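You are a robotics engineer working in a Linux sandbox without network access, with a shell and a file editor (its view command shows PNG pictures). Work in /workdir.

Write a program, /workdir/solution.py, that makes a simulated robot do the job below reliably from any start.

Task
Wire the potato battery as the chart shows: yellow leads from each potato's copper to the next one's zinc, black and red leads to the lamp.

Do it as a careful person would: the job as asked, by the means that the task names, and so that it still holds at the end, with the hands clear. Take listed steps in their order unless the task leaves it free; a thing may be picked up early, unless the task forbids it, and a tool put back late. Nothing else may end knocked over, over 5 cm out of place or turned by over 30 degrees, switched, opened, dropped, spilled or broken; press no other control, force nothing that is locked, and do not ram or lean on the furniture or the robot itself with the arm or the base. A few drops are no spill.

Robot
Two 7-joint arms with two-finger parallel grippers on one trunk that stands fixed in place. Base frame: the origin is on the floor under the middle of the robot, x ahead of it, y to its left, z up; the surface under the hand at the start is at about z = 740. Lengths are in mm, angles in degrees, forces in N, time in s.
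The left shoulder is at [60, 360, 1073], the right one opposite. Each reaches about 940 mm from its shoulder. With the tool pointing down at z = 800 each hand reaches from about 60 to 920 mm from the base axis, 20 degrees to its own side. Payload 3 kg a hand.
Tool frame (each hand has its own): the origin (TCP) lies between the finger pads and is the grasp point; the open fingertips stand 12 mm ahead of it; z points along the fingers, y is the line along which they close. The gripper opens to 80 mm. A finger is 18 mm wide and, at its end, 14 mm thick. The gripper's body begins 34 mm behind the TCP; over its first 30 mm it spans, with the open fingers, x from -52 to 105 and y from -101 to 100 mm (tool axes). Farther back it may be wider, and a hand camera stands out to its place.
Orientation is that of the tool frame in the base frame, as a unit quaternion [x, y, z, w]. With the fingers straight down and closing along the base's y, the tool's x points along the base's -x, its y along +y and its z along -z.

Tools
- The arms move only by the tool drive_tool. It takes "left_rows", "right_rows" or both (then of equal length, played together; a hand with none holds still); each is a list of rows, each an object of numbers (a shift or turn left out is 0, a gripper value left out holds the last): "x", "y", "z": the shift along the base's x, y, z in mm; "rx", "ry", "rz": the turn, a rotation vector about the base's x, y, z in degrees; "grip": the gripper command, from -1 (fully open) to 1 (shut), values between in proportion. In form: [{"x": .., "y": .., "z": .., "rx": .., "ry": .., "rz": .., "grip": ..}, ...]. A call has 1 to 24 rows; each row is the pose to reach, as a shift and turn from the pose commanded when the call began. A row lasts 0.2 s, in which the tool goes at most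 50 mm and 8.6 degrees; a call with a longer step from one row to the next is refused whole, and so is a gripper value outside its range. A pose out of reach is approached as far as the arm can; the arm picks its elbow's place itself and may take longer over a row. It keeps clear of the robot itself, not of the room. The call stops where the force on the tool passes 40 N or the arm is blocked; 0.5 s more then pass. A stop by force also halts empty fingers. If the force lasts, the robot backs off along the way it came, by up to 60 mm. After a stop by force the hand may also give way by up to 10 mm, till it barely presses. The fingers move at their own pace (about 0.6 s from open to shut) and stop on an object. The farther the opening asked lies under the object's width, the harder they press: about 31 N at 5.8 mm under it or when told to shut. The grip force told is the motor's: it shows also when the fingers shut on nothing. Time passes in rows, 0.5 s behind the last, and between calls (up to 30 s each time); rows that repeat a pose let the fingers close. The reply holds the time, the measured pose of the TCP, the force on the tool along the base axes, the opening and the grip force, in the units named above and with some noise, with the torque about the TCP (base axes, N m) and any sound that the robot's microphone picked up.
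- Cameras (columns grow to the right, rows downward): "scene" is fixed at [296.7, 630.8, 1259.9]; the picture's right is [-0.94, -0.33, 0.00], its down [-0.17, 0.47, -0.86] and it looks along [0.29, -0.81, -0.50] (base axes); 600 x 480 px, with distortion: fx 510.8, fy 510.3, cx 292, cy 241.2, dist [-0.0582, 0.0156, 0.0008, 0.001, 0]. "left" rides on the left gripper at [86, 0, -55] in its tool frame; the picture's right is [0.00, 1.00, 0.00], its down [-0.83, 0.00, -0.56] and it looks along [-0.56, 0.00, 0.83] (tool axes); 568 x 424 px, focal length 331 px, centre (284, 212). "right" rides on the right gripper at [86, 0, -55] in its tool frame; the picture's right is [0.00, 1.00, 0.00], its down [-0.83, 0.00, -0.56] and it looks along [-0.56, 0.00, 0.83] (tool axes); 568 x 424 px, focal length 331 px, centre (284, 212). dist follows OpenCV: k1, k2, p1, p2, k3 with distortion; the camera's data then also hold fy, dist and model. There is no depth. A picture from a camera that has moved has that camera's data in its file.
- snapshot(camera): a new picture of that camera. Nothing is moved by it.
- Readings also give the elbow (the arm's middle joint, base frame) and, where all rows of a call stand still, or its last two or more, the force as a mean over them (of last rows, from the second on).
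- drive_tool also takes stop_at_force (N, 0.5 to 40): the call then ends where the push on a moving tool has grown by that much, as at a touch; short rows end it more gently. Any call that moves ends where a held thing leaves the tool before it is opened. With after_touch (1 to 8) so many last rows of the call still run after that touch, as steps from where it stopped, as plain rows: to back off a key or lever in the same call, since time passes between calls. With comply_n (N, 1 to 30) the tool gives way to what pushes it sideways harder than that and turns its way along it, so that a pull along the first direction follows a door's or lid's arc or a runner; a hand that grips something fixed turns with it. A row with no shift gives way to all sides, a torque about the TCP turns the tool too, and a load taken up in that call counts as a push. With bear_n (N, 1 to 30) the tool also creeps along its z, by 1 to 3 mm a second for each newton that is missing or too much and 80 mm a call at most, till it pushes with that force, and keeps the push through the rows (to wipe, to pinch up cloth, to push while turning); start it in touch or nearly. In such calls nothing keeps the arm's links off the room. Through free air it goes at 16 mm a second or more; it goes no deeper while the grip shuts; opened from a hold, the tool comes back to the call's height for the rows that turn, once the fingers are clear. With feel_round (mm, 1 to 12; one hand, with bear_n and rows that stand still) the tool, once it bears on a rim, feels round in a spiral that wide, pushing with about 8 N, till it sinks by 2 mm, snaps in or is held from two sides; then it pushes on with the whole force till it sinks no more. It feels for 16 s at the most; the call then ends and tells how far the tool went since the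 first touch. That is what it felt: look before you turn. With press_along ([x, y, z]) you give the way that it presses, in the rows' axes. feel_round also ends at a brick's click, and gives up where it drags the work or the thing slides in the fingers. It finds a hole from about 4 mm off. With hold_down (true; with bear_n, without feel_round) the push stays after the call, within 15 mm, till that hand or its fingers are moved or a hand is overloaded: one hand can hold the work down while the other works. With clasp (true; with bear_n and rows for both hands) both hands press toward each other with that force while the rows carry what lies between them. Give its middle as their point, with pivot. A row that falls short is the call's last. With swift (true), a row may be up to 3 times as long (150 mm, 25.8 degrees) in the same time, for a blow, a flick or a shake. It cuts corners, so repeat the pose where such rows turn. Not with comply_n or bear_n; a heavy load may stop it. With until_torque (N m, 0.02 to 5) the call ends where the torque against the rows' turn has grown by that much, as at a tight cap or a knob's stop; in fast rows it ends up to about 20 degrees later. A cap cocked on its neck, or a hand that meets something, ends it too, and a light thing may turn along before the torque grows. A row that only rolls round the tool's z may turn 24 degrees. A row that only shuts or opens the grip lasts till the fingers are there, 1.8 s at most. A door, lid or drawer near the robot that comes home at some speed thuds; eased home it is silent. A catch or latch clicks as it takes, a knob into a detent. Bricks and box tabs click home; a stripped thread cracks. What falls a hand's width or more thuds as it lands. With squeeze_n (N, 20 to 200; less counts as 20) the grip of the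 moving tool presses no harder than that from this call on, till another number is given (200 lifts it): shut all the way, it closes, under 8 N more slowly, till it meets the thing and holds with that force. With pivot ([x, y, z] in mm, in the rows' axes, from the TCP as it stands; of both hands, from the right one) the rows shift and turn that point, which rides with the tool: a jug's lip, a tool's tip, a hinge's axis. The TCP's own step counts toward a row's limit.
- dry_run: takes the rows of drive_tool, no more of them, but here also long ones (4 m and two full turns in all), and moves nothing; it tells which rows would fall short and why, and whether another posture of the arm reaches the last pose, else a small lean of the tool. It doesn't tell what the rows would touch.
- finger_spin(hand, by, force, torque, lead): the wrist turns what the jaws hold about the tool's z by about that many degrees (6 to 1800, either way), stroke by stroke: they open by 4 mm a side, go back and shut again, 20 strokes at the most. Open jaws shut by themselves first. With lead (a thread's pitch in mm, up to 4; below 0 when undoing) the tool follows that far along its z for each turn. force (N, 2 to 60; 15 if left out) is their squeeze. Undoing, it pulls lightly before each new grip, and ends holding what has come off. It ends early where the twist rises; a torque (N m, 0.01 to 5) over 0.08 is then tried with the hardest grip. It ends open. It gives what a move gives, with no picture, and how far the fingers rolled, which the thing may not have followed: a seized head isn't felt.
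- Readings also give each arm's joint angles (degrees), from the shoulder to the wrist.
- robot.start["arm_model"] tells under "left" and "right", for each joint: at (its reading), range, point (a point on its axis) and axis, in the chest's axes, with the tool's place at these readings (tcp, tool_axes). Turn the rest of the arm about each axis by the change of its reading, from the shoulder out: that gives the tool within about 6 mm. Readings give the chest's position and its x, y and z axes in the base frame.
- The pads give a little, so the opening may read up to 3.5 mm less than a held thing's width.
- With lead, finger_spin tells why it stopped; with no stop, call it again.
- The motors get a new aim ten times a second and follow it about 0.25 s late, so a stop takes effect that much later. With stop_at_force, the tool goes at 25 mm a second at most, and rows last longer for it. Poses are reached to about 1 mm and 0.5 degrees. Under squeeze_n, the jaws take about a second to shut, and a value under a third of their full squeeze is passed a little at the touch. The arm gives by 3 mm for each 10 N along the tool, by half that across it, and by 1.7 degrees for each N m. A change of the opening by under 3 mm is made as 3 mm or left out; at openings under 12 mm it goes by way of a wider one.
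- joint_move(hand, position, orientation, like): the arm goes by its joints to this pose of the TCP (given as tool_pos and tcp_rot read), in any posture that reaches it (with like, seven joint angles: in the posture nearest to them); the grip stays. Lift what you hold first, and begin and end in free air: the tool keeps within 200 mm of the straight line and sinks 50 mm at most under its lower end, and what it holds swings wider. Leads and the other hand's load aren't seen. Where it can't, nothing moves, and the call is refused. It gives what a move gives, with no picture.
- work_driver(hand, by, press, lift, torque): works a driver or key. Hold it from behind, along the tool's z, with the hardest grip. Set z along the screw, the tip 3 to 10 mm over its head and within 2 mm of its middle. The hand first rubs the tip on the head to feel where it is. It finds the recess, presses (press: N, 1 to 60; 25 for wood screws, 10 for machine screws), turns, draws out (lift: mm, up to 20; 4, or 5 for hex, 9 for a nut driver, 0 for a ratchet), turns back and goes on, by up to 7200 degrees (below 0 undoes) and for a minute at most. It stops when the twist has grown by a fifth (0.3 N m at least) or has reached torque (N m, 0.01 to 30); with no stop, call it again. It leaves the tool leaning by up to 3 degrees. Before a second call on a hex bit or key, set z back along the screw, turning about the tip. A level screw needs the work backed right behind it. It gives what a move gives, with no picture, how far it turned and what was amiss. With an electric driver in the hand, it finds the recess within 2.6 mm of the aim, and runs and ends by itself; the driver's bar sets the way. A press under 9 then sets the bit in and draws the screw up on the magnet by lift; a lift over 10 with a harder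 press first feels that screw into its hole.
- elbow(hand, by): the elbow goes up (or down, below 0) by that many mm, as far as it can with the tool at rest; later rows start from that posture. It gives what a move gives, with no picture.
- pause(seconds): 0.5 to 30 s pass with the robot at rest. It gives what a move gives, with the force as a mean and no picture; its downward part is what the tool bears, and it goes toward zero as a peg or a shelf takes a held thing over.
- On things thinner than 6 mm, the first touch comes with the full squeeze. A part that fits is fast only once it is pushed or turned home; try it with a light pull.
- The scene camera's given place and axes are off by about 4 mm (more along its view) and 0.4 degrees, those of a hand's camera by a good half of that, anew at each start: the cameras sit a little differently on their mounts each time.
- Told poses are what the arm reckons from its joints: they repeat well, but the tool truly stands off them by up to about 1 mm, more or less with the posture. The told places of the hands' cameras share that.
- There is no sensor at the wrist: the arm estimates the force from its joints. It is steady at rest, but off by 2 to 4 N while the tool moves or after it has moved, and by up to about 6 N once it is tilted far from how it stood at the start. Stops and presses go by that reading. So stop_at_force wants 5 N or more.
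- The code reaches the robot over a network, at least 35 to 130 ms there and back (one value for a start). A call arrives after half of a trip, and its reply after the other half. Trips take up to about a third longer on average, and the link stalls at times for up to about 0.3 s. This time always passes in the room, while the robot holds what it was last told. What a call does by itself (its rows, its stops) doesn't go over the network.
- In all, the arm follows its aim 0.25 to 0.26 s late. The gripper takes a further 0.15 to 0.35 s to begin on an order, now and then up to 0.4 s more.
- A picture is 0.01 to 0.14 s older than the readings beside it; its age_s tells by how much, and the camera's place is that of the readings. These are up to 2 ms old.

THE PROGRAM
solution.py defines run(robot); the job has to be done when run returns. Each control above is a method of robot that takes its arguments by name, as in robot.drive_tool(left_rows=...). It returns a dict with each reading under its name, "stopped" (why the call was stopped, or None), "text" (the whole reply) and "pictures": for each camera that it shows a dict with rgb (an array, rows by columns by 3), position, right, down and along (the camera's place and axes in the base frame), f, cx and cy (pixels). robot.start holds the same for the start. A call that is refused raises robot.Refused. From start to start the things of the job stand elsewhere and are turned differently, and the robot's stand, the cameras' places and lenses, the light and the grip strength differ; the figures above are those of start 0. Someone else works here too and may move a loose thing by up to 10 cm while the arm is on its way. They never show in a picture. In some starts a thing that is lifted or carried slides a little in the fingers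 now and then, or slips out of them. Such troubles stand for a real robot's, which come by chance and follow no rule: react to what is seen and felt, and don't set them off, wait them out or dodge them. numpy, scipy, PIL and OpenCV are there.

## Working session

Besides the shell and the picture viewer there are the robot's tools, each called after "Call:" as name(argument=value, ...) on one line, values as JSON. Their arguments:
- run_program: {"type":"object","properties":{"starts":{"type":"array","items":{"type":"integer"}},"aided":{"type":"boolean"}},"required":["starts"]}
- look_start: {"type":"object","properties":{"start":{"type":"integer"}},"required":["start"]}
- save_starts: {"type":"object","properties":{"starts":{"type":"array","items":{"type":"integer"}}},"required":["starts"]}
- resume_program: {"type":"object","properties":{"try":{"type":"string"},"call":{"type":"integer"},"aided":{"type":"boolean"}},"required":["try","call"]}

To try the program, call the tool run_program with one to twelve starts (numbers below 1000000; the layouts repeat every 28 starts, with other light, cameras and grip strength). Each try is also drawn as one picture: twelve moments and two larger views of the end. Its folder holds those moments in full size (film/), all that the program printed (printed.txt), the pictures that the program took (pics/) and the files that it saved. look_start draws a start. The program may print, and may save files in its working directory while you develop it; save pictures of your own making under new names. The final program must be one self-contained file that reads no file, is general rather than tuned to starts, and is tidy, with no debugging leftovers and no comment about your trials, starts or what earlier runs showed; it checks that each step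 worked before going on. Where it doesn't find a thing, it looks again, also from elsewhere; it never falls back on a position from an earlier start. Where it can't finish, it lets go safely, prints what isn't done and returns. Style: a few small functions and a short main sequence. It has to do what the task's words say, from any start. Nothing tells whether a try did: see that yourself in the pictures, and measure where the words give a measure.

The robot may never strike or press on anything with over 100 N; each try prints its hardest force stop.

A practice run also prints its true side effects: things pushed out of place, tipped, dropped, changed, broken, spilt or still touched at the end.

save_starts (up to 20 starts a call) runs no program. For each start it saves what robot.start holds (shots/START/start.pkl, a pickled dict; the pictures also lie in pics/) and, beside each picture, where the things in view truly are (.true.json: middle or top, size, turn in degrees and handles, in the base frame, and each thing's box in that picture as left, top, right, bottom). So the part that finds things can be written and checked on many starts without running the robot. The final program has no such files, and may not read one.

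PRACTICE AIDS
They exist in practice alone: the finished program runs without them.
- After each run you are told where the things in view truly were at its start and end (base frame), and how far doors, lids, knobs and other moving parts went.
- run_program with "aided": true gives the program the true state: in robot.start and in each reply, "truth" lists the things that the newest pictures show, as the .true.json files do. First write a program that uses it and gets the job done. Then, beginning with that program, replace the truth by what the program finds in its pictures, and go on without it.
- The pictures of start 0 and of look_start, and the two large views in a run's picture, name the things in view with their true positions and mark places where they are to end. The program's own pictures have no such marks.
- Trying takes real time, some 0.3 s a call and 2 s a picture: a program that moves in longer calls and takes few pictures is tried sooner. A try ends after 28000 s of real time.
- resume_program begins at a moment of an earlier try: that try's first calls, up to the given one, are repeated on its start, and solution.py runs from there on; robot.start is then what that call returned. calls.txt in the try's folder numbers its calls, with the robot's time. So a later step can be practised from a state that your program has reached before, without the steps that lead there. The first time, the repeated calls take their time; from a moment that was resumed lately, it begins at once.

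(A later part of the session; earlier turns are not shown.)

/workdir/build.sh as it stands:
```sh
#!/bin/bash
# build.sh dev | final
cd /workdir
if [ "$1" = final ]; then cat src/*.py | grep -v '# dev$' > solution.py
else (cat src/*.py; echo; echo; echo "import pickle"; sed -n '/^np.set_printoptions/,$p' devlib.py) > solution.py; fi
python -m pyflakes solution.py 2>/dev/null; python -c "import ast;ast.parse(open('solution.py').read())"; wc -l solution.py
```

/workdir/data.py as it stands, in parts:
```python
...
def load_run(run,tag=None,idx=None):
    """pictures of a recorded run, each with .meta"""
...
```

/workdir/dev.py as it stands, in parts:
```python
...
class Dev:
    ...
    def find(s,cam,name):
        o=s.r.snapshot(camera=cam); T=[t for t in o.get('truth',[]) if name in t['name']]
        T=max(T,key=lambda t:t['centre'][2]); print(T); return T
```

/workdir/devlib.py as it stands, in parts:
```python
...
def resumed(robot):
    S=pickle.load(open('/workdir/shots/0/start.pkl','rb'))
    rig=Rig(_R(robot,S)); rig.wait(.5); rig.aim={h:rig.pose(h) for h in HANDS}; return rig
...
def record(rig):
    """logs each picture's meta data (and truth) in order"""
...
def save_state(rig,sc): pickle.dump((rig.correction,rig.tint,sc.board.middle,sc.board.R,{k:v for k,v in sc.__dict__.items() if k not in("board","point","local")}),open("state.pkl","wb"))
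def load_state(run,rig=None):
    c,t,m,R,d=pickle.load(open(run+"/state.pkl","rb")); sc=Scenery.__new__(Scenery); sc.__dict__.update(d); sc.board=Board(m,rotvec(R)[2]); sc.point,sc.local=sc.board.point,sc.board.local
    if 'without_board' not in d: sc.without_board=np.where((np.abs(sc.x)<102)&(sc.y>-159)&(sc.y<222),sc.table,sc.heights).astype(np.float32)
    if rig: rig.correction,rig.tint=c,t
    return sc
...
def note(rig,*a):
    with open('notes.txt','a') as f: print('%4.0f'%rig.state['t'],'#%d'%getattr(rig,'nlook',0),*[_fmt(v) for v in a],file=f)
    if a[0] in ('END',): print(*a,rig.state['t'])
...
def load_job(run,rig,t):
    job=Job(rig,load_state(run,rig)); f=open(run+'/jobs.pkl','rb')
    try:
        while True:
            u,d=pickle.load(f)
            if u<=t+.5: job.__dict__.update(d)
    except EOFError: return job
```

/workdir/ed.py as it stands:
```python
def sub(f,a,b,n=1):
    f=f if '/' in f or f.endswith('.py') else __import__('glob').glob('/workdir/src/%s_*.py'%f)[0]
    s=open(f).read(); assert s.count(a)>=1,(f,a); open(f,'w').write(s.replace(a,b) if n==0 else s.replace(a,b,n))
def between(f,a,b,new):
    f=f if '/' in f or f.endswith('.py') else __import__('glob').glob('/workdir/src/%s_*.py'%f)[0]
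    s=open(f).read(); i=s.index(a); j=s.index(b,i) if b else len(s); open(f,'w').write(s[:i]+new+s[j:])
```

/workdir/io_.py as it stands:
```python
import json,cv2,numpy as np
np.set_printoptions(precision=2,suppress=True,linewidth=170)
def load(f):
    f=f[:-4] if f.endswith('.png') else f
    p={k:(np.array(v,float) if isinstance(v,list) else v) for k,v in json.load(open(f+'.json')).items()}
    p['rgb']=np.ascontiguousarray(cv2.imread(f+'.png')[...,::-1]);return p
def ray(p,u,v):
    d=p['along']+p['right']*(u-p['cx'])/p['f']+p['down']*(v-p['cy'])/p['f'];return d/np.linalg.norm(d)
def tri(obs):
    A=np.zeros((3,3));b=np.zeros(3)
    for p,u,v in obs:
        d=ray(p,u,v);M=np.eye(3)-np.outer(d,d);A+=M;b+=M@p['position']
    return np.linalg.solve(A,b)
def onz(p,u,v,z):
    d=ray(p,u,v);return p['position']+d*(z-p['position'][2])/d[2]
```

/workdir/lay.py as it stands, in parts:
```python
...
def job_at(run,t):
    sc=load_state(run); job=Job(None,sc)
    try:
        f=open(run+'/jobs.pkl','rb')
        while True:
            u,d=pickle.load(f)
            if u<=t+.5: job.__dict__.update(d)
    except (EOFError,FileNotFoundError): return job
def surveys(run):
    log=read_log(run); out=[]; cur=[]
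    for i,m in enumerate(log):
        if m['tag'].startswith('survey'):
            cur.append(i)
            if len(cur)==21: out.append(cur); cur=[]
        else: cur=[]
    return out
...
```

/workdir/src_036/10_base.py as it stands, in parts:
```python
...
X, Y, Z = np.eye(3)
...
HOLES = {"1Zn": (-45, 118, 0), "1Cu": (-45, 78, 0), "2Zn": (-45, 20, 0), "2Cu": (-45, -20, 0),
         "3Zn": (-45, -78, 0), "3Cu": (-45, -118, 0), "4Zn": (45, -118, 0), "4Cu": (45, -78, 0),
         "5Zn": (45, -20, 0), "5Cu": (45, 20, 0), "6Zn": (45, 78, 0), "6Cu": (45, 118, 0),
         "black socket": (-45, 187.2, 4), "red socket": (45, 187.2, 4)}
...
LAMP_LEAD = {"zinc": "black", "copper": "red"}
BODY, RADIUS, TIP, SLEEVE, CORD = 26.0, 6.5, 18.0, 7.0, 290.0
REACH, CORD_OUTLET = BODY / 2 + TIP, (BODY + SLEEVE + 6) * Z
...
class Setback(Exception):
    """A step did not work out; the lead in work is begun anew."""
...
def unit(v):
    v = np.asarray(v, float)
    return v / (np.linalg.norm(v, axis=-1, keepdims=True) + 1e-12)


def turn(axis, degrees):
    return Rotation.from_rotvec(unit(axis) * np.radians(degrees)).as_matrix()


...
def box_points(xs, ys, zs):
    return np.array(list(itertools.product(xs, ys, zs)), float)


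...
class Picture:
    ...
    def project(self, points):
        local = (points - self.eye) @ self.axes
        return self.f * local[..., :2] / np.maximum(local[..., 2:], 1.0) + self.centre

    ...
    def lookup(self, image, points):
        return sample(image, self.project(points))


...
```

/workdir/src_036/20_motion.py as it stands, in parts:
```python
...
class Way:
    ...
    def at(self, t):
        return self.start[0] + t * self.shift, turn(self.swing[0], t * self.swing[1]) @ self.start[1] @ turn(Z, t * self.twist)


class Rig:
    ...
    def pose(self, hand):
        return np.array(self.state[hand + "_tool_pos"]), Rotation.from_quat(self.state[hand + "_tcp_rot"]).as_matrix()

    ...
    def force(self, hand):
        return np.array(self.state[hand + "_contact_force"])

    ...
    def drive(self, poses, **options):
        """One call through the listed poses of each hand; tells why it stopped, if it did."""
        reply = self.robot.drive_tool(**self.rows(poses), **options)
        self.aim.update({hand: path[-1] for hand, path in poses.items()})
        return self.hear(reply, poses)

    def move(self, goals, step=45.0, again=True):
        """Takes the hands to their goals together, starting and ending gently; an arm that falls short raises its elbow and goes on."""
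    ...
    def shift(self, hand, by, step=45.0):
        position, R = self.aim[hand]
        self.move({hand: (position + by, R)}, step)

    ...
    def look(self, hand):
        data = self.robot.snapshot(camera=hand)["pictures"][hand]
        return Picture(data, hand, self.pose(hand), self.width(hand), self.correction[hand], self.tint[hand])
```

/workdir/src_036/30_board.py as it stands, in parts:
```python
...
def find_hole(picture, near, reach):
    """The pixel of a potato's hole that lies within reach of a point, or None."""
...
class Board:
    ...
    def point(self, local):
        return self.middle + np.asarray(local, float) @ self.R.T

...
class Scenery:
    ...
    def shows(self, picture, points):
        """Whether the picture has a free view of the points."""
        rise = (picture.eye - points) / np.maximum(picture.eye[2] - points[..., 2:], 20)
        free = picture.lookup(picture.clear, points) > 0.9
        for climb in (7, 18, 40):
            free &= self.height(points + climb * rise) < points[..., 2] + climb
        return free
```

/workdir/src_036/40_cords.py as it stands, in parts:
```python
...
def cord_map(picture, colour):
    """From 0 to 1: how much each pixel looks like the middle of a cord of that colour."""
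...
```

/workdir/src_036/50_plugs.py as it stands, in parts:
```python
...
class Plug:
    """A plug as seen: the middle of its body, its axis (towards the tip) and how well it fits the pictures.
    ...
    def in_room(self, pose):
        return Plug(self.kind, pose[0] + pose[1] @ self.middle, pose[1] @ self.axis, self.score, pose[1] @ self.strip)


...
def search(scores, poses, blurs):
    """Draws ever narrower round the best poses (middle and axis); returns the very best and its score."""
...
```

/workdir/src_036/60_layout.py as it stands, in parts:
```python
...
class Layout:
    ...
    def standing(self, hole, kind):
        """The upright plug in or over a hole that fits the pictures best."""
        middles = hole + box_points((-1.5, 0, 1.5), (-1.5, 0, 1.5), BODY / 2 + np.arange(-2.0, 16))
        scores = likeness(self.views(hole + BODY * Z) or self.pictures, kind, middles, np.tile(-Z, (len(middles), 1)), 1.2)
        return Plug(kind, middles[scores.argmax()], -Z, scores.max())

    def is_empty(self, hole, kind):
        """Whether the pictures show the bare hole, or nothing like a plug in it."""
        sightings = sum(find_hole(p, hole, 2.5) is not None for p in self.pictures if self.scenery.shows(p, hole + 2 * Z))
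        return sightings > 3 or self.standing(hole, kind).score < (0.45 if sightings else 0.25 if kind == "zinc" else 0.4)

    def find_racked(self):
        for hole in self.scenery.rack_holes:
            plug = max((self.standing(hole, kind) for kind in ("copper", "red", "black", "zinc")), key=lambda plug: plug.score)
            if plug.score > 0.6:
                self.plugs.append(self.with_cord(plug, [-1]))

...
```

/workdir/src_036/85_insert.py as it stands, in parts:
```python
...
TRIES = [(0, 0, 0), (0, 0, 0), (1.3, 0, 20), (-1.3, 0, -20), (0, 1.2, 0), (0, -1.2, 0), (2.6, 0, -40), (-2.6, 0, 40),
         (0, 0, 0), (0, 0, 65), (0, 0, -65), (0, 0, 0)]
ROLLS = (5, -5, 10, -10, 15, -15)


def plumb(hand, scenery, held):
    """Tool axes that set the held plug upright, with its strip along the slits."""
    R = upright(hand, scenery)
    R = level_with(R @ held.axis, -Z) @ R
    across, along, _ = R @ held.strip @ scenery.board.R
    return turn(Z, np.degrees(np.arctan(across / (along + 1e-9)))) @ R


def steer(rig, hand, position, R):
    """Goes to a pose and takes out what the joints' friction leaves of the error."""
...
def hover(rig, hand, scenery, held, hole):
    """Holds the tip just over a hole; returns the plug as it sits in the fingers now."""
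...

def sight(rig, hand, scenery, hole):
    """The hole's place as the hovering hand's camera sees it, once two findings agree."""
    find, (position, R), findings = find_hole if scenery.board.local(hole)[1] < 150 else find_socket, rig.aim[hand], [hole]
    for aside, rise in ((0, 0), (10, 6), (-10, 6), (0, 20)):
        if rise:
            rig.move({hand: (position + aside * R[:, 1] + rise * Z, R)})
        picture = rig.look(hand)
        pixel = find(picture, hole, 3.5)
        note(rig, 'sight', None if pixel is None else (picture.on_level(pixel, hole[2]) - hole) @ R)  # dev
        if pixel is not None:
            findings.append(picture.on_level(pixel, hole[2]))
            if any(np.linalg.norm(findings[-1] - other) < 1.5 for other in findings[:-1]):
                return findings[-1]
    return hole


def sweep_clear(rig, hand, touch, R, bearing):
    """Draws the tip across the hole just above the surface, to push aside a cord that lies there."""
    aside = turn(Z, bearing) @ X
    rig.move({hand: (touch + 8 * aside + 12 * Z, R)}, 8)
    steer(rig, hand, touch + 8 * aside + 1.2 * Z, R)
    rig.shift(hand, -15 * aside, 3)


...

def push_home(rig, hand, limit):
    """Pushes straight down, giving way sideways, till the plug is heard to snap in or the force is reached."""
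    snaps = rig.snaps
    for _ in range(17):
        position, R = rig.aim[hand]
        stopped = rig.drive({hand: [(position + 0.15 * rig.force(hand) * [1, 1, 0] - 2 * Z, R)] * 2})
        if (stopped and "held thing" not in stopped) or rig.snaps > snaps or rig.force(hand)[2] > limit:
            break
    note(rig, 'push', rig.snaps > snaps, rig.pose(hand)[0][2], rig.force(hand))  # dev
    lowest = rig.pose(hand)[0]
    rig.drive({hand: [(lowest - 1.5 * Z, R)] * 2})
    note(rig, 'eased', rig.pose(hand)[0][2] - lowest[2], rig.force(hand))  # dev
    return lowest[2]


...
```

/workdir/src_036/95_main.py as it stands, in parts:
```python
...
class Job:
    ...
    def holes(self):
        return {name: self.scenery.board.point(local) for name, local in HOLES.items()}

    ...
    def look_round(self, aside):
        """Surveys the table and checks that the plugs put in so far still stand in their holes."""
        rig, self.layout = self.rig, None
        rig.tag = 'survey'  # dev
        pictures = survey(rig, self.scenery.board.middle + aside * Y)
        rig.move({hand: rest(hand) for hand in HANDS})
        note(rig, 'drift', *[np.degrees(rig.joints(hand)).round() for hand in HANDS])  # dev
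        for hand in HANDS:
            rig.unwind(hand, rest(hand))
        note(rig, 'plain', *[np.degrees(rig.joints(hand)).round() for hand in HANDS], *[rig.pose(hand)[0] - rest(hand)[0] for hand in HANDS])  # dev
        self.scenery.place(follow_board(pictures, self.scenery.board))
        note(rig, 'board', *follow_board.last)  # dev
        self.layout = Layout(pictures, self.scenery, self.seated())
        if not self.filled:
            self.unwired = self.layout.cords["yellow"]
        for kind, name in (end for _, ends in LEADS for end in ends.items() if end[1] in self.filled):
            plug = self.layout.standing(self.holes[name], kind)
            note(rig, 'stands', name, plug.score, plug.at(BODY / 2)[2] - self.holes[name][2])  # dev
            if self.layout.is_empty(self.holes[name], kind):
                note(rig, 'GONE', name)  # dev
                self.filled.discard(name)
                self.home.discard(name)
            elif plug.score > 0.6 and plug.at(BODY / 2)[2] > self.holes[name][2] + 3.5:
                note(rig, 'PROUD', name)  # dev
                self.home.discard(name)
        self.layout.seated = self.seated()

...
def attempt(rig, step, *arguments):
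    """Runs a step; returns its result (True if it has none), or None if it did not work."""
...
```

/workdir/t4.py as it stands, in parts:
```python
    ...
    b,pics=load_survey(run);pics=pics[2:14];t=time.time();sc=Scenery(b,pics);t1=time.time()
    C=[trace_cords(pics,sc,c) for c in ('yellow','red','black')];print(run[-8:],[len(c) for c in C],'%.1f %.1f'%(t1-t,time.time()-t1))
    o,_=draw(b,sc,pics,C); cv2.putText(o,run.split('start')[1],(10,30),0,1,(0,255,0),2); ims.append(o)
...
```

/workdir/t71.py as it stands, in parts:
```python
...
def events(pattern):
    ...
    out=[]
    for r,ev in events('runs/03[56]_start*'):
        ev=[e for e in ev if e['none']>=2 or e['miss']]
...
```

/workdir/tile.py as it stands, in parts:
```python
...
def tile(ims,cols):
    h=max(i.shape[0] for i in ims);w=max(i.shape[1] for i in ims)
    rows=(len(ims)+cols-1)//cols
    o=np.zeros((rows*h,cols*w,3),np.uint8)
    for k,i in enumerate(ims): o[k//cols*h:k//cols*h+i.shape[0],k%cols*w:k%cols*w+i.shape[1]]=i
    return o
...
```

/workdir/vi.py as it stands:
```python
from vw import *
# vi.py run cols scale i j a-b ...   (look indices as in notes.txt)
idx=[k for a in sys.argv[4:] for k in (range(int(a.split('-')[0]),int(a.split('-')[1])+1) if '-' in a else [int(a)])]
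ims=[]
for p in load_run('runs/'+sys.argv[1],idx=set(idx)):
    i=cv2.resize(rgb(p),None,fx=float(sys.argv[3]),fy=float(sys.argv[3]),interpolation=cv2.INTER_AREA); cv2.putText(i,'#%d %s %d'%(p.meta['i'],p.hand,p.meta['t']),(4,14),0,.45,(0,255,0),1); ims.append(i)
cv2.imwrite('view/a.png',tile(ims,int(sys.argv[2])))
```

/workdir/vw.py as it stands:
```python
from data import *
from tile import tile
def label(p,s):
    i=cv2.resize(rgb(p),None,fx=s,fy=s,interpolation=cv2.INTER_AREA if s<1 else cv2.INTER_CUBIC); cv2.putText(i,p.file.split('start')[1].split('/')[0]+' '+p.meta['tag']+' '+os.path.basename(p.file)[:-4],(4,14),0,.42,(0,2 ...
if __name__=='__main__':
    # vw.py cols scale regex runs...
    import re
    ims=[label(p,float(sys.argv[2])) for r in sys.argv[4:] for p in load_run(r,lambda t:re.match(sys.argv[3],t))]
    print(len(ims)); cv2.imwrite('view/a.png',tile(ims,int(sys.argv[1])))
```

```bash
cd /workdir && cat > t72.py <<'E'
import glob,re,collections
rows=[]
for r in sorted(glob.glob('runs/03[256]_start*')):
    L=open(r+'/notes.txt').read().split('\n'); g=None
    for l in L:
        w=l.split()
        if len(w)<3: continue
        if 'DEV DROP' in l: break
        if w[2]=='GRASP':
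            g=dict(run=r[5:],i=w[1],kind=re.search(r"\] (\S+) \[",l).group(1),pos=[float(x) for x in l[l.rindex('[')+1:l.rindex(']')].split()],o=w[-1],stops=[],res='ok',F=None); rows.append(g)
        elif g and w[2]=='STOP' and g['F'] is None and g['res']=='ok': g['stops'].append('40' if 'passed' in l else 'soft')
        elif g and w[2]=='closed': g['F']=l[l.index('['):]
        elif g and w[2]=='SETBACK' and g['res']=='ok': g['res']=' '.join(w[3:])[:30]
print(len(rows),collections.Counter((g['kind']=='None',g['res']) for g in rows))
for g in rows:
    fz=float(g['F'].strip('[]').split()[2]) if g['F'] else 0
    if g['stops'] or abs(fz)>7: print(g['run'],g['i'],g['kind'],g['pos'],g['o'],g['stops'],g['F'],g['res'])
E
python t72.py
```

```text
329 Counter({(True, 'ok'): 177, (False, 'ok'): 57, (True, 'no plug was seen hanging clear'): 22, (True, 'the hand met something above t'): 10, (True, 'the fingers met something'): 9, (False, 'the free end has to be laid do'): 8, (False, 'the hand met something above t'): 7, (True, 'the lead got caught or slipped'): 6, (True, 'the plug has slid too far in t'): 5, (True, 'another lead fell off this one'): 4, (True, 'no plug was seen dangling clea'): 4, (True, 'no way was found to take hold '): 3, (False, 'a move fell short (out of reac'): 3, (True, 'a move fell short (out of reac'): 2, (True, 'another lead hangs on this one'): 2, (True, 'the free plug has to be laid d'): 2, (False, 'another lead fell off this one'): 2, (True, 'a move fell short (stopped in '): 2, (False, 'the plug did not enter its hol'): 1, (True, 'the lead is no longer where it'): 1, (True, 'the free end got caught or sli'): 1, (True, 'the free end has to be laid do'): 1})
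032_start114 #53 None [100.0, -21.0, -18.0] o21 [] [-5.6 1.3 8] ok
032_start117 #108 None [103.0, 225.0, -30.0] o32 ['40'] None the fingers met something
032_start117 #494 None [-103.0, 163.0, -25.0] o13 [] [4.5 -0.8 11.7] no plug was seen hanging clear
032_start117 #529 None [-101.0, 178.0, -19.0] o13 ['soft'] None the hand met something above t
032_start118 #53 None [134.0, -201.0, 8.0] o13 [] [0.2 -1.5 8.7] ok
032_start120 #262 None [-118.0, 167.0, -33.0] o13 [] [-1.8 0 9.5] ok
032_start124 #336 copper [-100.0, -284.0, -41.0] o30 ['soft'] None the hand met something above t
032_start126 #355 black [-172.0, 311.0, -41.0] o21 ['soft', 'soft', 'soft'] None a move fell short (out of reac
032_start128 #154 copper [-40.0, -407.0, -41.0] o21 ['soft'] None the hand met something above t
032_start129 #53 None [102.0, -98.0, -21.0] o13 [] [-2.1 -3.4 10.7] ok
032_start129 #321 None [45.0, -388.0, -42.0] o13 [] [-3.2 0.5 7.8] no plug was seen hanging clear
032_start129 #391 None [188.0, -304.0, -46.0] o13 [] [1.6 -1.3 7.3] no plug was seen hanging clear
032_start130 #53 None [93.0, -128.0, -18.0] o13 [] [-4.5 0.7 9.6] ok
032_start131 #195 None [35.0, -162.0, -23.0] o13 [] [-2.6 -2.2 17.9] ok
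032_start132 #500 None [-108.0, 164.0, -28.0] o21 ['soft'] None the hand met something above t
032_start132 #524 None [-107.0, 164.0, -27.0] o21 ['soft'] None the hand met something above t
035_start168 #114 None [-107.0, 18.0, -17.0] o13 [] [1.8 -4.6 10.4] ok
035_start169 #53 None [109.0, -141.0, -20.0] o13 [] [-5.4 -4.2 9.9] ok
035_start172 #108 None [67.0, -159.0, -21.0] o13 [] [-4.2 0.1 14.9] ok
035_start172 #431 None [-109.0, 153.0, -17.0] o13 [] [-1.5 2.5 11.3] ok
035_start181 #92 None [61.0, -197.0, -19.0] o13 ['40'] [1 2.3 -1] ok
035_start181 #150 None [-104.0, 156.0, -21.0] o13 ['soft'] [-0.9 2.8 10.9] ok
035_start181 #262 None [-121.0, -23.0, -40.0] o13 ['soft'] None the hand met something above t
035_start188 #82 None [-38.0, -183.0, -18.0] o13 ['40'] [1.3 -0.2 -0.3] ok
035_start195 #115 None [-88.0, -159.0, -20.0] o13 [] [-1.8 1.1 12.8] ok
036_start198 #53 None [100.0, -22.0, -18.0] o21 [] [-8.8 -0.4 10.9] ok
036_start198 #360 None [-109.0, 105.0, -23.0] o21 ['soft'] [-0.7 -0.4 8.5] ok
036_start198 #411 None [-167.0, 329.0, -44.0] o13 ['40'] [0.2 0.9 -0.1] ok
036_start201 #82 None [102.0, 226.0, -30.0] o32 ['40'] None the fingers met something
036_start201 #106 None [102.0, 225.0, -30.0] o32 ['40'] None the fingers met something
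036_start201 #506 None [-102.0, 172.0, -22.0] o13 ['soft'] [2.4 1.8 7.8] no plug was seen hanging clear
036_start201 #542 None [-99.0, 188.0, -18.0] o13 [] [0.7 1.7 11.8] ok
036_start202 #53 None [134.0, -200.0, 7.0] o13 [] [1 0 7.3] ok
036_start202 #413 None [-133.0, 20.0, -46.0] o21 ['soft'] None the hand met something above t
036_start204 #78 None [107.0, 1.0, -20.0] o13 ['40'] None the fingers met something
036_start204 #102 None [102.0, -158.0, -24.0] o13 ['40'] None the fingers met something
036_start204 #184 None [-120.0, 169.0, -33.0] o13 ['soft'] [2 -1.4 0.1] no plug was seen hanging clear
036_start204 #220 None [-141.0, 171.0, -33.0] o13 ['soft'] [-0.9 0.7 6.6] ok
036_start210 #53 None [99.0, 172.0, -18.0] o13 [] [-2.4 4 17.3] another lead hangs on this one
036_start210 #378 black [-171.0, 311.0, -41.0] o21 ['soft', 'soft', 'soft'] None a move fell short (out of reac
036_start212 #89 None [-106.0, -97.0, -26.0] o13 [] [5.3 3.1 13] no plug was seen hanging clear
036_start212 #125 None [-105.0, -76.0, -21.0] o13 ['soft'] [2.9 0.5 8.1] no plug was seen hanging clear
036_start212 #504 copper [-135.0, 59.0, -31.0] o21 ['soft'] None the hand met something above t
036_start213 #53 None [101.0, -100.0, -20.0] o13 ['40'] None the fingers met something
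036_start213 #77 None [87.0, -112.0, -19.0] o32 [] [-4 -2.3 12.5] the lead got caught or slipped
036_start213 #160 None [-3.0, -155.0, -20.0] o13 ['soft', '40'] None the hand met something above t
036_start213 #272 zinc [-134.0, -72.0, -4.0] o21 ['soft'] None the hand met something above t
036_start213 #347 None [-163.0, 141.0, 3.0] o13 [] [3.5 2.2 17.7] no plug was seen dangling clea
036_start213 #473 None [-134.0, 35.0, 3.0] o21 ['soft'] None the hand met something above t
036_start213 #572 None [-161.0, 99.0, -11.0] o21 ['soft'] None the hand met something above t
036_start213 #596 zinc [-167.0, 73.0, -19.0] o21 [] [-3.4 -2 8.9] the free end has to be laid do
036_start213 #620 zinc [-158.0, 7.0, -12.0] o30 ['soft'] None the hand met something above t
036_start213 #668 None [-168.0, 164.0, 1.0] o13 ['soft'] None the hand met something above t
036_start213 #715 zinc [-132.0, 115.0, 10.0] o21 ['soft'] None the hand met something above t
036_start213 #739 None [-183.0, 82.0, -9.0] o13 ['soft'] None the hand met something above t
036_start217 #296 copper [67.0, -282.0, -41.0] o21 ['soft'] None the hand met something above t
036_start218 #53 None [108.0, -101.0, -22.0] o13 ['40'] None the fingers met something
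036_start218 #77 None [93.0, -110.0, -18.0] o32 ['40'] [-0.6 -1.5 5.1] a move fell short (out of reac
036_start218 #312 None [-99.0, 168.0, -19.0] o13 ['soft'] [-4.4 2.4 9.8] ok
036_start218 #482 None [-187.0, 269.0, -44.0] o13 ['40'] None the fingers met something
036_start219 #168 None [-100.0, 46.0, -20.0] o13 ['soft', '40'] None the fingers met something
```

```bash
cd /workdir && cat ed.py lay.py data.py | head -80
```

```text
def sub(f,a,b,n=1):
    f=f if '/' in f or f.endswith('.py') else __import__('glob').glob('/workdir/src/%s_*.py'%f)[0]
    s=open(f).read(); assert s.count(a)>=1,(f,a); open(f,'w').write(s.replace(a,b) if n==0 else s.replace(a,b,n))
def between(f,a,b,new):
    f=f if '/' in f or f.endswith('.py') else __import__('glob').glob('/workdir/src/%s_*.py'%f)[0]
    s=open(f).read(); i=s.index(a); j=s.index(b,i) if b else len(s); open(f,'w').write(s[:i]+new+s[j:])
from vw import *
def job_at(run,t):
    sc=load_state(run); job=Job(None,sc)
    try:
        f=open(run+'/jobs.pkl','rb')
        while True:
            u,d=pickle.load(f)
            if u<=t+.5: job.__dict__.update(d)
    except (EOFError,FileNotFoundError): return job
def surveys(run):
    log=read_log(run); out=[]; cur=[]
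    for i,m in enumerate(log):
        if m['tag'].startswith('survey'):
            cur.append(i)
            if len(cur)==21: out.append(cur); cur=[]
        else: cur=[]
    return out
def layout_at(run,i):
    idx=[s for s in surveys(run) if s[0]<=i][-1]
    pics=load_run(run,idx=set(idx)); job=job_at(run,pics[0].meta['t'])
    f='/tmp/lay_%s_%d.pkl'%(run.split('/')[-1],idx[0])
    if os.path.exists(f) and not os.environ.get('FRESH'):
        L=Layout.__new__(Layout); L.pictures,L.scenery,L.seated=pics,job.scenery,job.seated(); L.cords,pl=pickle.load(open(f,'rb')); L.plugs=[]
        for d in pl: p=Plug.__new__(Plug); p.__dict__.update(d); L.plugs.append(p)
    else:
        L=Layout(pics,job.scenery,job.seated()); pickle.dump((L.cords,[p.__dict__ for p in L.plugs]),open(f,'wb'))
    job.layout=L
    return job
S=1.5
def top(job,z=5):
    sc=job.scenery; xs=np.arange(290,-240,-1/S); ys=np.arange(530,-490,-1/S)
    P=sc.board.point(grid(xs,ys,0)); P[...,2]=np.minimum(sc.height(P),sc.table+50)+2
    best=np.full(P.shape[:2],np.inf); im=np.zeros(P.shape[:2]+(3,),np.uint8)
    for p in job.layout.pictures:
        d=np.linalg.norm((P-p.eye)[...,:2]-[30,0],axis=-1)+1000*~sc.shows(p,P)+1e4*(p.lookup(p.clear,P)<.9); w=d<best
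        im[w]=p.lookup(rgb(p),P)[w]; best=np.minimum(best,d)
    return im
def px(job,p):
    l=job.scenery.board.local(p); return int((530-l[1])*S),int((290-l[0])*S)
def draw(job,grasps=(),marks=()):
    im=top(job)
    for c,col in (('yellow',(0,255,255)),('black',(255,0,0)),('red',(255,0,255))):
        for p in job.layout.cords[c]: cv2.circle(im,px(job,p),1,col,-1)
    for p in marks: cv2.circle(im,px(job,p),2,(0,0,255),-1)
    for p in job.layout.plugs:
        cv2.arrowedLine(im,px(job,p.at(-13)),px(job,p.at(31)),(255,255,255),1); cv2.putText(im,p.kind[0]+'/'+str(p.colour)[0],px(job,p.middle),0,.45,(255,255,255),1)
    for k,g in enumerate(grasps):
        cv2.line(im,px(job,g.position-g.R[:,1]*g.opening/2),px(job,g.position+g.R[:,1]*g.opening/2),(0,255,0),1); cv2.putText(im,'%d'%g.cost,px(job,g.target+[8,-6,0]),0,.4,(0,200,0),1)
    return im
def distinct(gs,n=12):
    out=[]
    for g in gs:
        if all(np.linalg.norm(g.target-o.target)>25 for o in out): out.append(g)
    return out[:n]
def options(run,i,colour='yellow'):
    job=layout_at(run,i); job.unwired=layout_at(run,40).layout.cords['yellow']
    if colour!='red': job.layout.find_zinc(colour,job.scenery.is_hemmed_in)
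    F=GraspFinder(job.layout); return job,F.ranked([*F.plug_grasps(colour),*F.cord_grasps(colour,job.unwired)],colour,job.failures)
if __name__=='__main__':
    job,gs=options('runs/'+sys.argv[1],int(sys.argv[2]),*sys.argv[3:])
    for g in distinct(gs): print(job.scenery.board.local(g.target).round(),g.plug and g.plug.kind,round(g.cost),round(g.opening))
    cv2.imwrite('view/a.png',draw(job,distinct(gs)))
FIRST={**{k:'runs/021_start%d'%k for k in range(1,13)},0:'runs/020_start0',13:'runs/025_start13',15:'runs/025_start15',**{k-84:'runs/026_start%d'%k for k in range(100,111)}}
from devlib import *
from io_ import load
import os
def load_survey(run):
    f=run+'/cal.pkl'
    pics=[Picture(load(f),'left' if 'left' in f else 'right',80,np.zeros(6),USUAL_TINT) for f in sorted(glob.glob(run+'/pics/*.png')) if '000_' not in f and 'scene' not in f]
    if not os.path.exists(f):
        b,c=calibrate(pics,rough_board(pics[:2])); pickle.dump((b.middle,rotvec(b.R)[2],c),open(f,'wb'))
    m,y,c=pickle.load(open(f,'rb')); b=Board(m,y)
    for p in pics: p.correct(c[p.hand])
    for h in HANDS:
```

```bash
cd /workdir && cat > t73.py <<'E'
from t71 import *
SPOTS = box_points((0, -5, 5, -10, 10), (0, -6, 6, -12, 12), [0])
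def cord_gaps(picture, tip, hole, feet):
    """For each of the feet, how far the way down to it from the tip's height stays from the cords in a picture."""
    ahead, scale = unit(picture.pose[1][:, 0] * [1, 1, 0]), picture.f / np.linalg.norm(tip - picture.eye)
    rows=[]
    def without(image, a, b, width):
        return cv2.line(image, *(tuple(picture.project(end).round().astype(int).tolist()) for end in (a, b)), 0, round(width * scale))
    cords = np.max([cord_map(picture, "yellow"), cord_map(picture, "red"), without(cord_map(picture, "black"), hole - 3 * Y, hole + 3 * Y, 6)], 0)
    cords = without(without(cords, tip - 2*ahead, tip + TIP * Z, 4.0), tip + (TIP+4)*Z, tip+(TIP+BODY)*Z, 17)
    room = cv2.distanceTransform(np.uint8(cords < 0.5), cv2.DIST_L2, 3) / scale
    way = np.linspace(0, tip[2] - hole[2], 8)[:, None, None] * Z + np.outer((-3, 3), ahead)
    cord_gaps.cords=cords
    return picture.lookup(room, feet[:, None, None] + way).min((1, 2))
out=[]
for r,ev in events('runs/03[56]_start*'):
    ev=[e for e in ev if e['copper']]
    sc=load_state(r); pics={p.meta['i']:p for p in load_run(r,idx={e['idx'][0] for e in ev})}
    for e in ev:
        hole=sc.board.point(HOLES[e['name']]); p=pics[e['idx'][0]]
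        held=Plug('copper',e['held'],unit([e['ax'],0,1])); tip=held.in_room(p.pose).at(REACH)
        feet=hole+SPOTS@p.pose[1].T*[1,1,0]
        g=cord_gaps(p,tip,hole,feet); best=(np.minimum(g,6)-0.1*np.linalg.norm(SPOTS,axis=1)).argmax()
        im=rgb(p).copy(); im[cord_gaps.cords>.5]=(255,255,0)
        for k,c in ((0,(0,0,255)),(best,(0,255,0))): cv2.line(im,tuple(p.project(feet[k]).astype(int).tolist()),tuple(p.project(feet[k]+14*Z).astype(int).tolist()),c,1)
        u,v=p.project(hole).astype(int); im=cv2.resize(im[v-55:v+75,u-65:u+65],None,fx=1.3,fy=1.3)
        cv2.putText(im,'%s#%d m%d p%d %s'%(r[14:],e['idx'][0],e['miss'],e['pop'],e['probes'][0]),(2,12),0,.42,(0,130,0),1); cv2.putText(im,'%.1f %.1f'%(g[0],g[best]),(2,164),0,.45,(255,0,0),1)
        out.append((g[0],g[best],float(e['probes'][0]),im))
out.sort(key=lambda o:o[0]); G=np.array([o[:3] for o in out])
print(len(out),'flagged',(G[:,0]<3).sum(),'no free',(G[:,1]<3).sum()); print('first probe, unflagged',np.sort(G[G[:,0]>=3,2])[:25]); print('flagged',np.sort(G[G[:,0]<3,2])[:25])
cv2.imwrite('view/a.png',tile([o[3] for o in out[:60]],10))
E
python t73.py
```

```text
128 flagged 45 no free 2
first probe, unflagged [2.5 2.8 3.  3.2 3.4 3.4 3.5 3.5 3.5 3.6 3.6 3.7 3.8 3.8 3.9 4.  4.1 4.3 4.3 4.3 4.3 4.3 4.4 4.5 4.5]
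flagged [0.66 0.95 1.24 1.9  2.   2.2  3.2  3.4  3.5  3.8  3.9  4.   4.1  4.2  4.3  4.4  4.4  4.4  4.5  4.6  4.8  4.8  5.   5.1  5.1 ]
```

View /workdir/view/a.png

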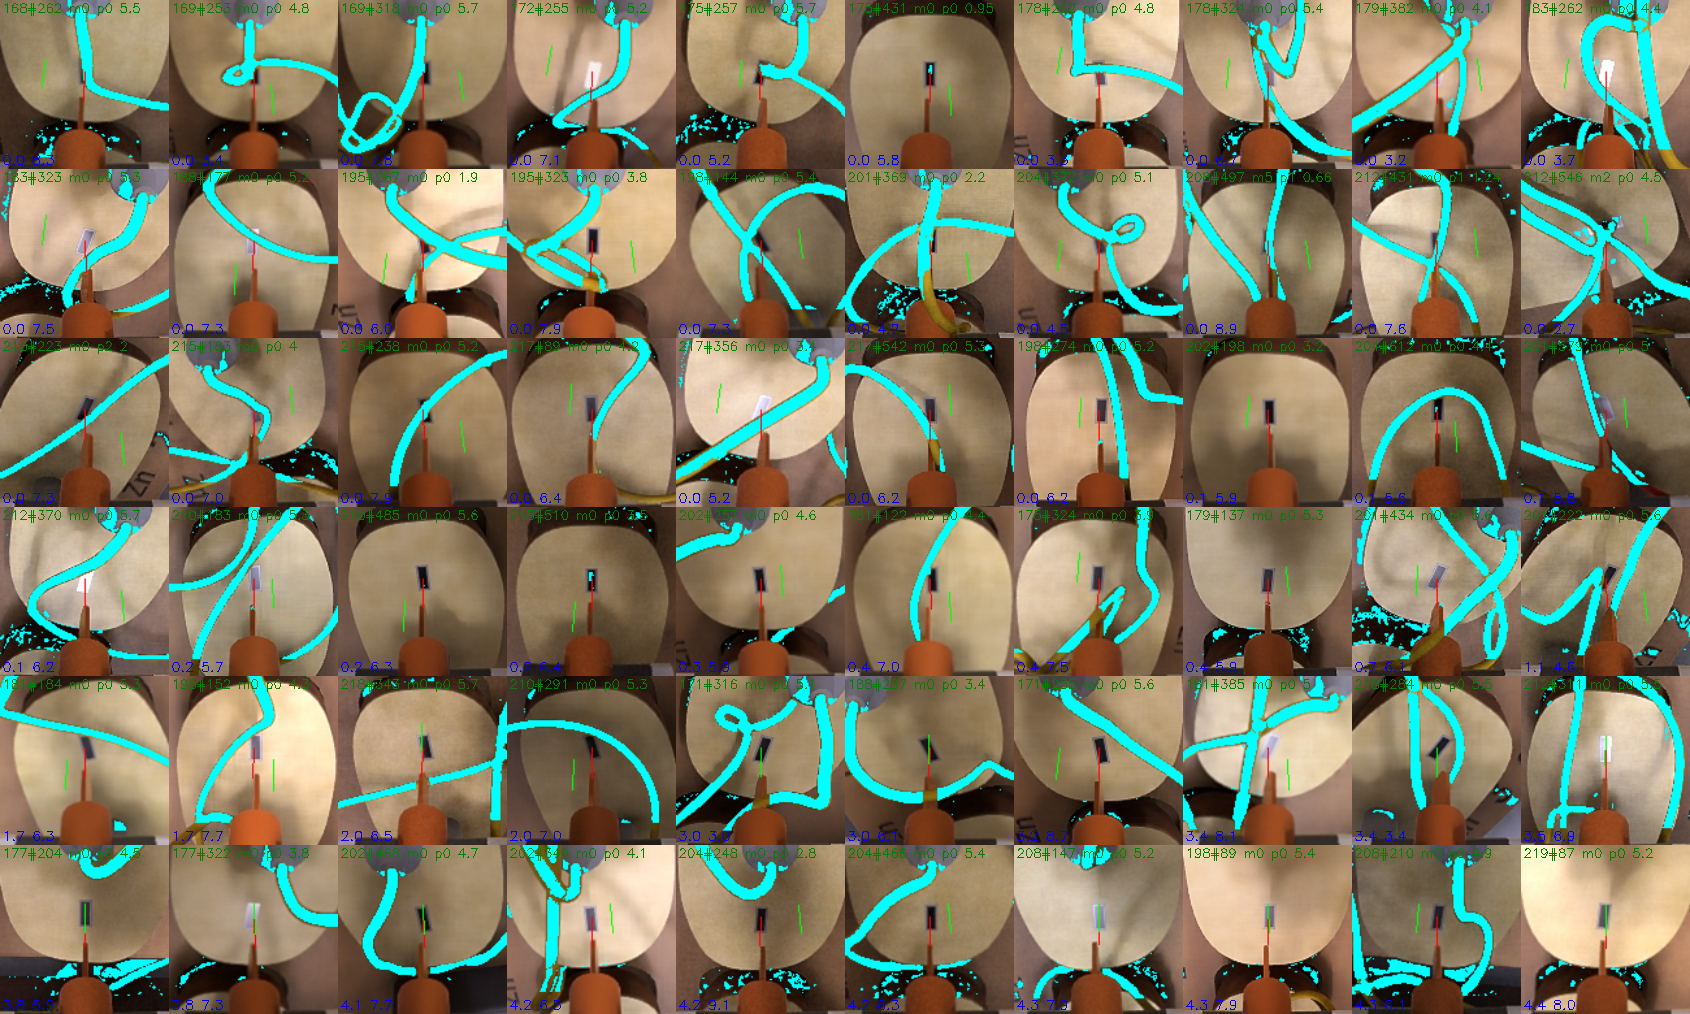

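```bash
cd /workdir && python - <<'E'
from ed import *
sub('85','ROLLS = (5, -5, 10, -10, 15, -15)\n','ROLLS = (5, -5, 10, -10, 15, -15)\nLANDINGS = box_points((0, -5, 5, -10, 10), (0, -6, 6, -12, 12), [0])\n')
between('85','def sweep_clear(','def push_home(','''def cord_gaps(picture, tip, hole, feet):
    """For each of the feet, how far the way down to it from the held tip's height stays from the cords in a picture."""
    scale = picture.f / np.linalg.norm(tip - picture.eye)

    def without(image, start, end, width):
        return cv2.line(image, *picture.project(np.array([start, end])).round().astype(int).tolist(), 0, round(width * scale))

    black = without(cord_map(picture, "black"), hole - 3 * Y, hole + 3 * Y, 6)
    cords = np.max([cord_map(picture, "yellow"), cord_map(picture, "red"), black], 0)
    labels = ndimage.label(without(without(cords, tip - Z, tip + TIP * Z, 4), tip + (TIP + 4) * Z, tip + (TIP + BODY) * Z, 17) > 0.5)[0]
    room = cv2.distanceTransform(np.uint8((labels == 0) | (np.bincount(labels.ravel())[labels] < 50)), cv2.DIST_L2, 3) / scale
    way = np.linspace(0, tip[2] - hole[2], 8)[:, None, None] * Z + np.outer((-3, 3), picture.pose[1][:, 0])
    return picture.lookup(room, feet[:, None, None] + way).min((1, 2))


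def come_down(rig, hand, held, touch, R, shunned):
    """Lowers the tip at a landing near the hole where it takes no cord under it; returns the landing's offset.

    Landings that were tried in vain are shunned.
    """
    offsets, hole = LANDINGS @ R.T * [1, 1, 0], touch + R @ held.at(REACH)
    landing = 0
    for looks_left in range(6, -1, -1):
        for height in (14, 5):
            rig.move({hand: (touch + offsets[landing] + height * Z, R)}, 10)
            gaps = cord_gaps(rig.look(hand), held.in_room(rig.pose(hand)).at(REACH), hole, hole + offsets)
            note(rig, 'gap', LANDINGS[landing], height, gaps[landing], gaps.max())  # dev
            clear = gaps[landing] > 2.8 and (landing > 0 or not shunned[0])
            if not clear:
                break
        shunned[landing] += 3
        if clear or not looks_left:
            return offsets[landing]
        rig.move({hand: (touch + offsets[landing] + 40 * Z, R)}, 15)
        landing = 1 + (np.minimum(gaps, 7) - 0.1 * np.linalg.norm(offsets, axis=1) - shunned)[1:].argmax()
        rig.move({hand: (touch + offsets[landing] + 40 * Z, R)}, 15)


def line_up(rig, hand, touch, R, offset):
    """Brings the tip to just above the hole and tells how high; from a landing aside it slides there, pushing cords out of its way."""
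    height = 1.0 if offset.any() else 1.8
    if offset.any():
        steer(rig, hand, touch + offset + height * Z, R)
        note(rig, 'landed', rig.pose(hand)[0][2] - touch[2], rig.aim[hand][0][2] - touch[2], rig.force(hand))  # dev
        rig.shift(hand, -offset - 5 * unit(offset), 3)
        note(rig, 'slid', rig.pose(hand)[0][2] - touch[2], rig.force(hand))  # dev
    steer(rig, hand, touch + height * Z, R)
    if offset.any(): rig.look(hand)  # dev
    return height


def enters(rig, hand, held, touch, R, height):
    """Presses the tip lightly down from a height just above where it touches; tells whether it sinks in.

    A strip that sticks in the slit's mouth is rolled to and fro till it is in line.
    """
    tip, free, roll = rig.aim[hand][0] - height * Z + R @ held.at(REACH), rig.force(hand), 0

    def press(steps):
        rig.drive({hand: [(tip - depth * Z - turn(Z, by) @ R @ held.at(REACH), turn(Z, by) @ R) for depth, by in steps + steps[-1:]]})
        note(rig, 'probe', steps[-1][0], touch[2] - rig.pose(hand)[0][2], steps[-1][1], rig.force(hand) - free)  # dev
        return touch[2] - rig.pose(hand)[0][2], (rig.force(hand) - free)[2]

    sunk, push = press([(2, 0), (4, 0), (6, 0)])
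    rolls = list(ROLLS) if held.kind == "copper" and sunk > -0.6 else []
    for depth in (8, 10, 12, 14, 16):
        while rolls and push > 7.5 and sunk < 5.2:
            sunk, push = press([(depth - 2, by) for by in np.linspace(roll, rolls[0], 5)[1:]])
            roll = rolls.pop(0)
        if sunk >= 7 or push > (17 if sunk > 2.5 else 7.5):
            break
        sunk, push = press([(depth, roll)])
    return sunk >= 7


def find_way_in(rig, hand, scenery, held, hole):
    """Gets the tip into the hole, with small changes of place and roll from one try to the next.

    A strip would wedge a cord into its slit, so its way down is always looked at first.
    """
    shunned = np.zeros(len(LANDINGS))
    for count, (ahead, aside, spin) in enumerate(TRIES):
        held = hover(rig, hand, scenery, held, hole)
        seen = sight(rig, hand, scenery, hole, 10.0 if count else 3.5)
        R = turn(Z, spin * (held.kind == "copper")) @ plumb(hand, scenery, held)
        touch = seen + R @ ([ahead, aside, 0] - held.at(REACH))
        shunned[0] = count
        offset = come_down(rig, hand, held, touch, R, shunned) if count or held.kind == "copper" else np.zeros(3)
        if enters(rig, hand, held, touch, R, line_up(rig, hand, touch, R, offset)):
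            return seen
        note(rig, 'miss')  # dev
        rig.look(hand)  # dev
        rig.move({hand: (touch + 8 * Z, rig.aim[hand][1])}, 8)
    raise Setback("the plug did not enter its hole")


''')
sub('85','def sight(rig, hand, scenery, hole):\n    """The hole\'s place as the hovering hand\'s camera sees it, once two findings agree."""','def sight(rig, hand, scenery, hole, reach):\n    """The hole\'s place as the hovering hand\'s camera sees it within some reach, once two findings agree."""')
sub('85','pixel = find(picture, hole, 3.5)','pixel = find(picture, hole, reach)')
E
cat > t74.py <<'E'
from lay import *
import collections
c=collections.Counter(); e=collections.Counter()
for r in sorted(glob.glob('runs/036_start*')):
    for idx in surveys(r)[1:9]:
        pics=load_run(r,idx=set(idx)); job=job_at(r,pics[0].meta['t']); sc=job.scenery
        if r.endswith(('213',)) and idx[0]>225 or r.endswith('212') and idx[0]>430: continue
        for name,hole in job.holes.items():
            if not name[0].isdigit(): continue
            ps=[p for p in pics if sc.shows(p,hole+2*Z)]
            n=sum(find_hole(p,hole,2.5) is not None for p in ps)
            filled=name in job.filled or (r.endswith('219') and name=='3Zn' and idx[0]>200)
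            (c if filled else e)[n]+=1
            if filled and n>1 or not filled and n<4: print(r,idx[-1],name,filled,n,len(ps))
print('filled',sorted(c.items())); print('empty',sorted(e.items()))
E
time python t74.py
```

```text
runs/036_start204 335 4Cu False 0 7
runs/036_start208 385 6Cu False 0 7
runs/036_start208 411 6Cu False 0 5
runs/036_start208 461 6Cu False 1 5
runs/036_start212 395 5Cu False 2 6
runs/036_start213 160 1Zn False 2 7
filled [(0, 472), (1, 12)]
empty [(0, 3), (1, 1), (2, 2), (4, 6), (5, 52), (6, 313), (7, 217), (8, 2)]
real	0m40.088s
user	0m35.658s
sys	0m1.104s
```

```bash
cd /workdir && python - <<'E'
from ed import *
between('60','    def is_empty(self, hole, kind):','    def find_racked','''    def is_empty(self, hole, kind, fast):
        """Whether the pictures show the bare hole; for a plug that was not fast in it, it is enough that they show nothing like it."""
        sightings = sum(find_hole(p, hole, 2.5) is not None for p in self.pictures if self.scenery.shows(p, hole + 2 * Z))
        return sightings > 2 or (not fast and self.standing(hole, kind).score < (0.45 if sightings > 1 else 0.25 if kind == "zinc" else 0.4))

''')
sub('95','if self.layout.is_empty(self.holes[name], kind):','if self.layout.is_empty(self.holes[name], kind, name in self.home and kind in LAMP_LEAD):')
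E
grep -h -E "stands (red|black)" runs/03[56]*/notes.txt | awk '{print $4,$6}' | sort -k2 -n | head -5; cat mk.sh; awk '$2>846 && $2<862' runs/036_start213/calls.txt; awk '$2>1938 && $2<1953' runs/036_start212/calls.txt | tr '\n' ';'; ls sn1.py; cat sn1.py
```

```text
red 0.04
black 0.1
black 0.63
black 0.64
black 0.64
#!/bin/bash
# mk.sh snippet.py : dev build + snippet (which redefines run)
cd /workdir; ./build.sh dev >/dev/null; cat $1 >> solution.py; python -c "import ast;ast.parse(open('solution.py').read())"
624 846.3 s drive_tool
625 846.4 s snapshot
626 847.6 s drive_tool
627 847.7 s snapshot
628 849.0 s drive_tool
629 849.1 s snapshot
630 851.0 s drive_tool
631 854.2 s drive_tool
632 857.4 s drive_tool
633 859.4 s drive_tool
634 860.8 s drive_tool
635 860.9 s snapshot
636 861.1 s snapshot
1364 1938.6 s drive_tool;1365 1938.7 s snapshot;1366 1940.6 s drive_tool;1367 1940.6 s snapshot;1368 1943.2 s drive_tool;1369 1946.4 s drive_tool;1370 1949.5 s drive_tool;1371 1951.5 s drive_tool;1372 1952.2 s drive_tool;1373 1952.3 s snapshot;1374 1952.5 s snapshot;sn1.py


def run(robot):
    o = robot.pause(seconds=0.5)
    hand = min(HANDS, key=lambda h: o[h + '_tool_pos'][2])
    def show(tag, o, tr=False):
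        s = ''
        if tr:
            T = [t for t in robot.snapshot(camera=hand)['truth'] if 'copper' in t['name']]
            t = min(T, key=lambda t: np.linalg.norm(np.array(t['centre']) - o[hand + '_tool_pos']))
            s = 'true %s yaw %.1f tilt %.1f' % (np.round(t['centre'], 1), t['yaw'], t['tilt'])
        print(tag, o[hand + '_tool_pos'], o[hand + '_contact_force'], o[hand + '_torque'], s)
    show('start', o, True)
    z0, at = o[hand + '_tool_pos'][2], 0
    for roll in (3, -3, 6, -6, 9, -9, 12, -12, 0):
        o = robot.drive_tool(**{hand + '_rows': [{'rz': (roll - at) * k} for k in (1 / 3, 2 / 3, 1, 1)]})
        at = roll
        show('roll %d' % roll, o, True)
        if o[hand + '_tool_pos'][2] < z0 - 1.2:
            break
```

```bash
cd /workdir && grep -E "stands (red|black) socket (0.04|0.1) " runs/03[56]*/notes.txt; cat > sn2.py <<'E'


def run(robot):
    rig = resumed(robot); record(rig)
    job = load_job('/workdir/runs/036_start213', rig, 800)
    rig.shut['right'] = True
    held = Plug('copper', np.array([0.31, 0, 8.2]), Z.copy(), 0.7, unit([-0.94, -0.33, 0]))
    save_state(rig, job.scenery)
    attempt(rig, job.seat, 'right', held, '2Cu')
    rig.look('right')
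    print(open('notes.txt').read())
E
./mk.sh sn2.py
```

```text
runs/035_start195/notes.txt:3059 #686 stands black socket 0.1 5
runs/035_start195/notes.txt:3059 #686 stands red socket 0.04 13
```

Call:
resume_program(try="036_start213", call=631)

```text
start 213: the program ran to its end; ended at 894 s after 40 calls; force stops 2, the hardest at 40 N; side effects: none; picture: runs/037_start213/film.png
truly, at the start (base frame, mm): black lead middle [376.0, 171.0, 742.0]; black lamp plug middle [407.0, 103.0, 746.0], turned -48.0 degrees; zinc nail plug middle [382.0, 189.0, 746.0], turned -175.0 degrees; red lead middle [361.0, 125.0, 743.0]; red lamp plug middle [386.0, -20.0, 746.0], turned -131.0 degrees; copper strip plug middle [398.0, 229.0, 746.0], turned 103.0 degrees; yellow lead middle [504.0, 146.0, 745.0]; copper strip plug middle [401.0, 63.0, 746.0], turned -88.0 degrees; zinc nail plug middle [559.0, 176.0, 746.0], turned 94.0 degrees; yellow lead middle [445.0, -385.0, 755.0]; copper strip plug middle [446.0, -405.0, 746.0], turned -106.0 degrees; zinc nail plug middle [469.0, -361.0, 746.0], turned 0.0 degrees; yellow lead middle [533.0, -291.0, 768.0]; copper strip plug middle [613.0, -252.0, 746.0], turned 87.0 degrees; zinc nail plug middle [450.0, -252.0, 746.0], turned -93.0 degrees; yellow lead middle [541.0, -195.0, 765.0]
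truly, at the end (base frame, mm): black lead middle [376.0, 171.0, 742.0]; black lamp plug middle [407.0, 103.0, 746.0], turned -48.0 degrees; zinc nail plug middle [382.0, 189.0, 746.0], turned -175.0 degrees; red lead middle [361.0, 125.0, 743.0]; red lamp plug middle [386.0, -20.0, 746.0], turned -131.0 degrees; copper strip plug middle [398.0, 229.0, 746.0], turned 103.0 degrees; yellow lead middle [504.0, 146.0, 745.0]; copper strip plug middle [401.0, 63.0, 746.0], turned -88.0 degrees; zinc nail plug middle [559.0, 176.0, 746.0], turned 94.0 degrees; yellow lead middle [445.0, -385.0, 755.0]; copper strip plug middle [446.0, -405.0, 746.0], turned -106.0 degrees; zinc nail plug middle [469.0, -361.0, 746.0], turned 0.0 degrees; yellow lead middle [487.0, 19.0, 808.0]; copper strip plug middle [510.0, 6.0, 795.0], turned 93.0 degrees; zinc nail plug middle [510.0, -52.0, 795.0], turned -33.0 degrees; yellow lead middle [517.0, -69.0, 805.0]
 862 #0 hold right 12.2 0.66 [-2.6 0.29 10.8] 0.04 
 863 #1 hold right 12.2 0.73 [-2.4 0.25 10.7] 0.05 
 863 #2 sight [-0.48 0.13 0.02]
 864 #3 gap [0 0 0] 14 0 7.7
 868 #4 gap [10 -12 0] 14 5.1 5.1
 870 #5 gap [10 -12 0] 5 10.1 10.1
 872 #5 landed 1.5 1.29 [-0.5 0.6 -1]
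 874 #5 slid 1.4 [0.8 -1.3 -0.8]
 877 #6 probe 6 5.1 0 [1 -2.4 -0.4]
 878 #6 probe 8 6.3 0 [-0.2 -2.1 2.2]
 879 #6 probe 10 7.4 0 [-1 -2.6 4.8]
 887 #6 push True 810.2 [0.3 -0.4 14]
 888 #6 eased -0.1 [-1.8 0.2 4.5]
 894 #7 SEATED 2Cu
```

```bash
cd /workdir; python vi.py 037_start213 3 1.0 2-7
```

```text
(no output)
```

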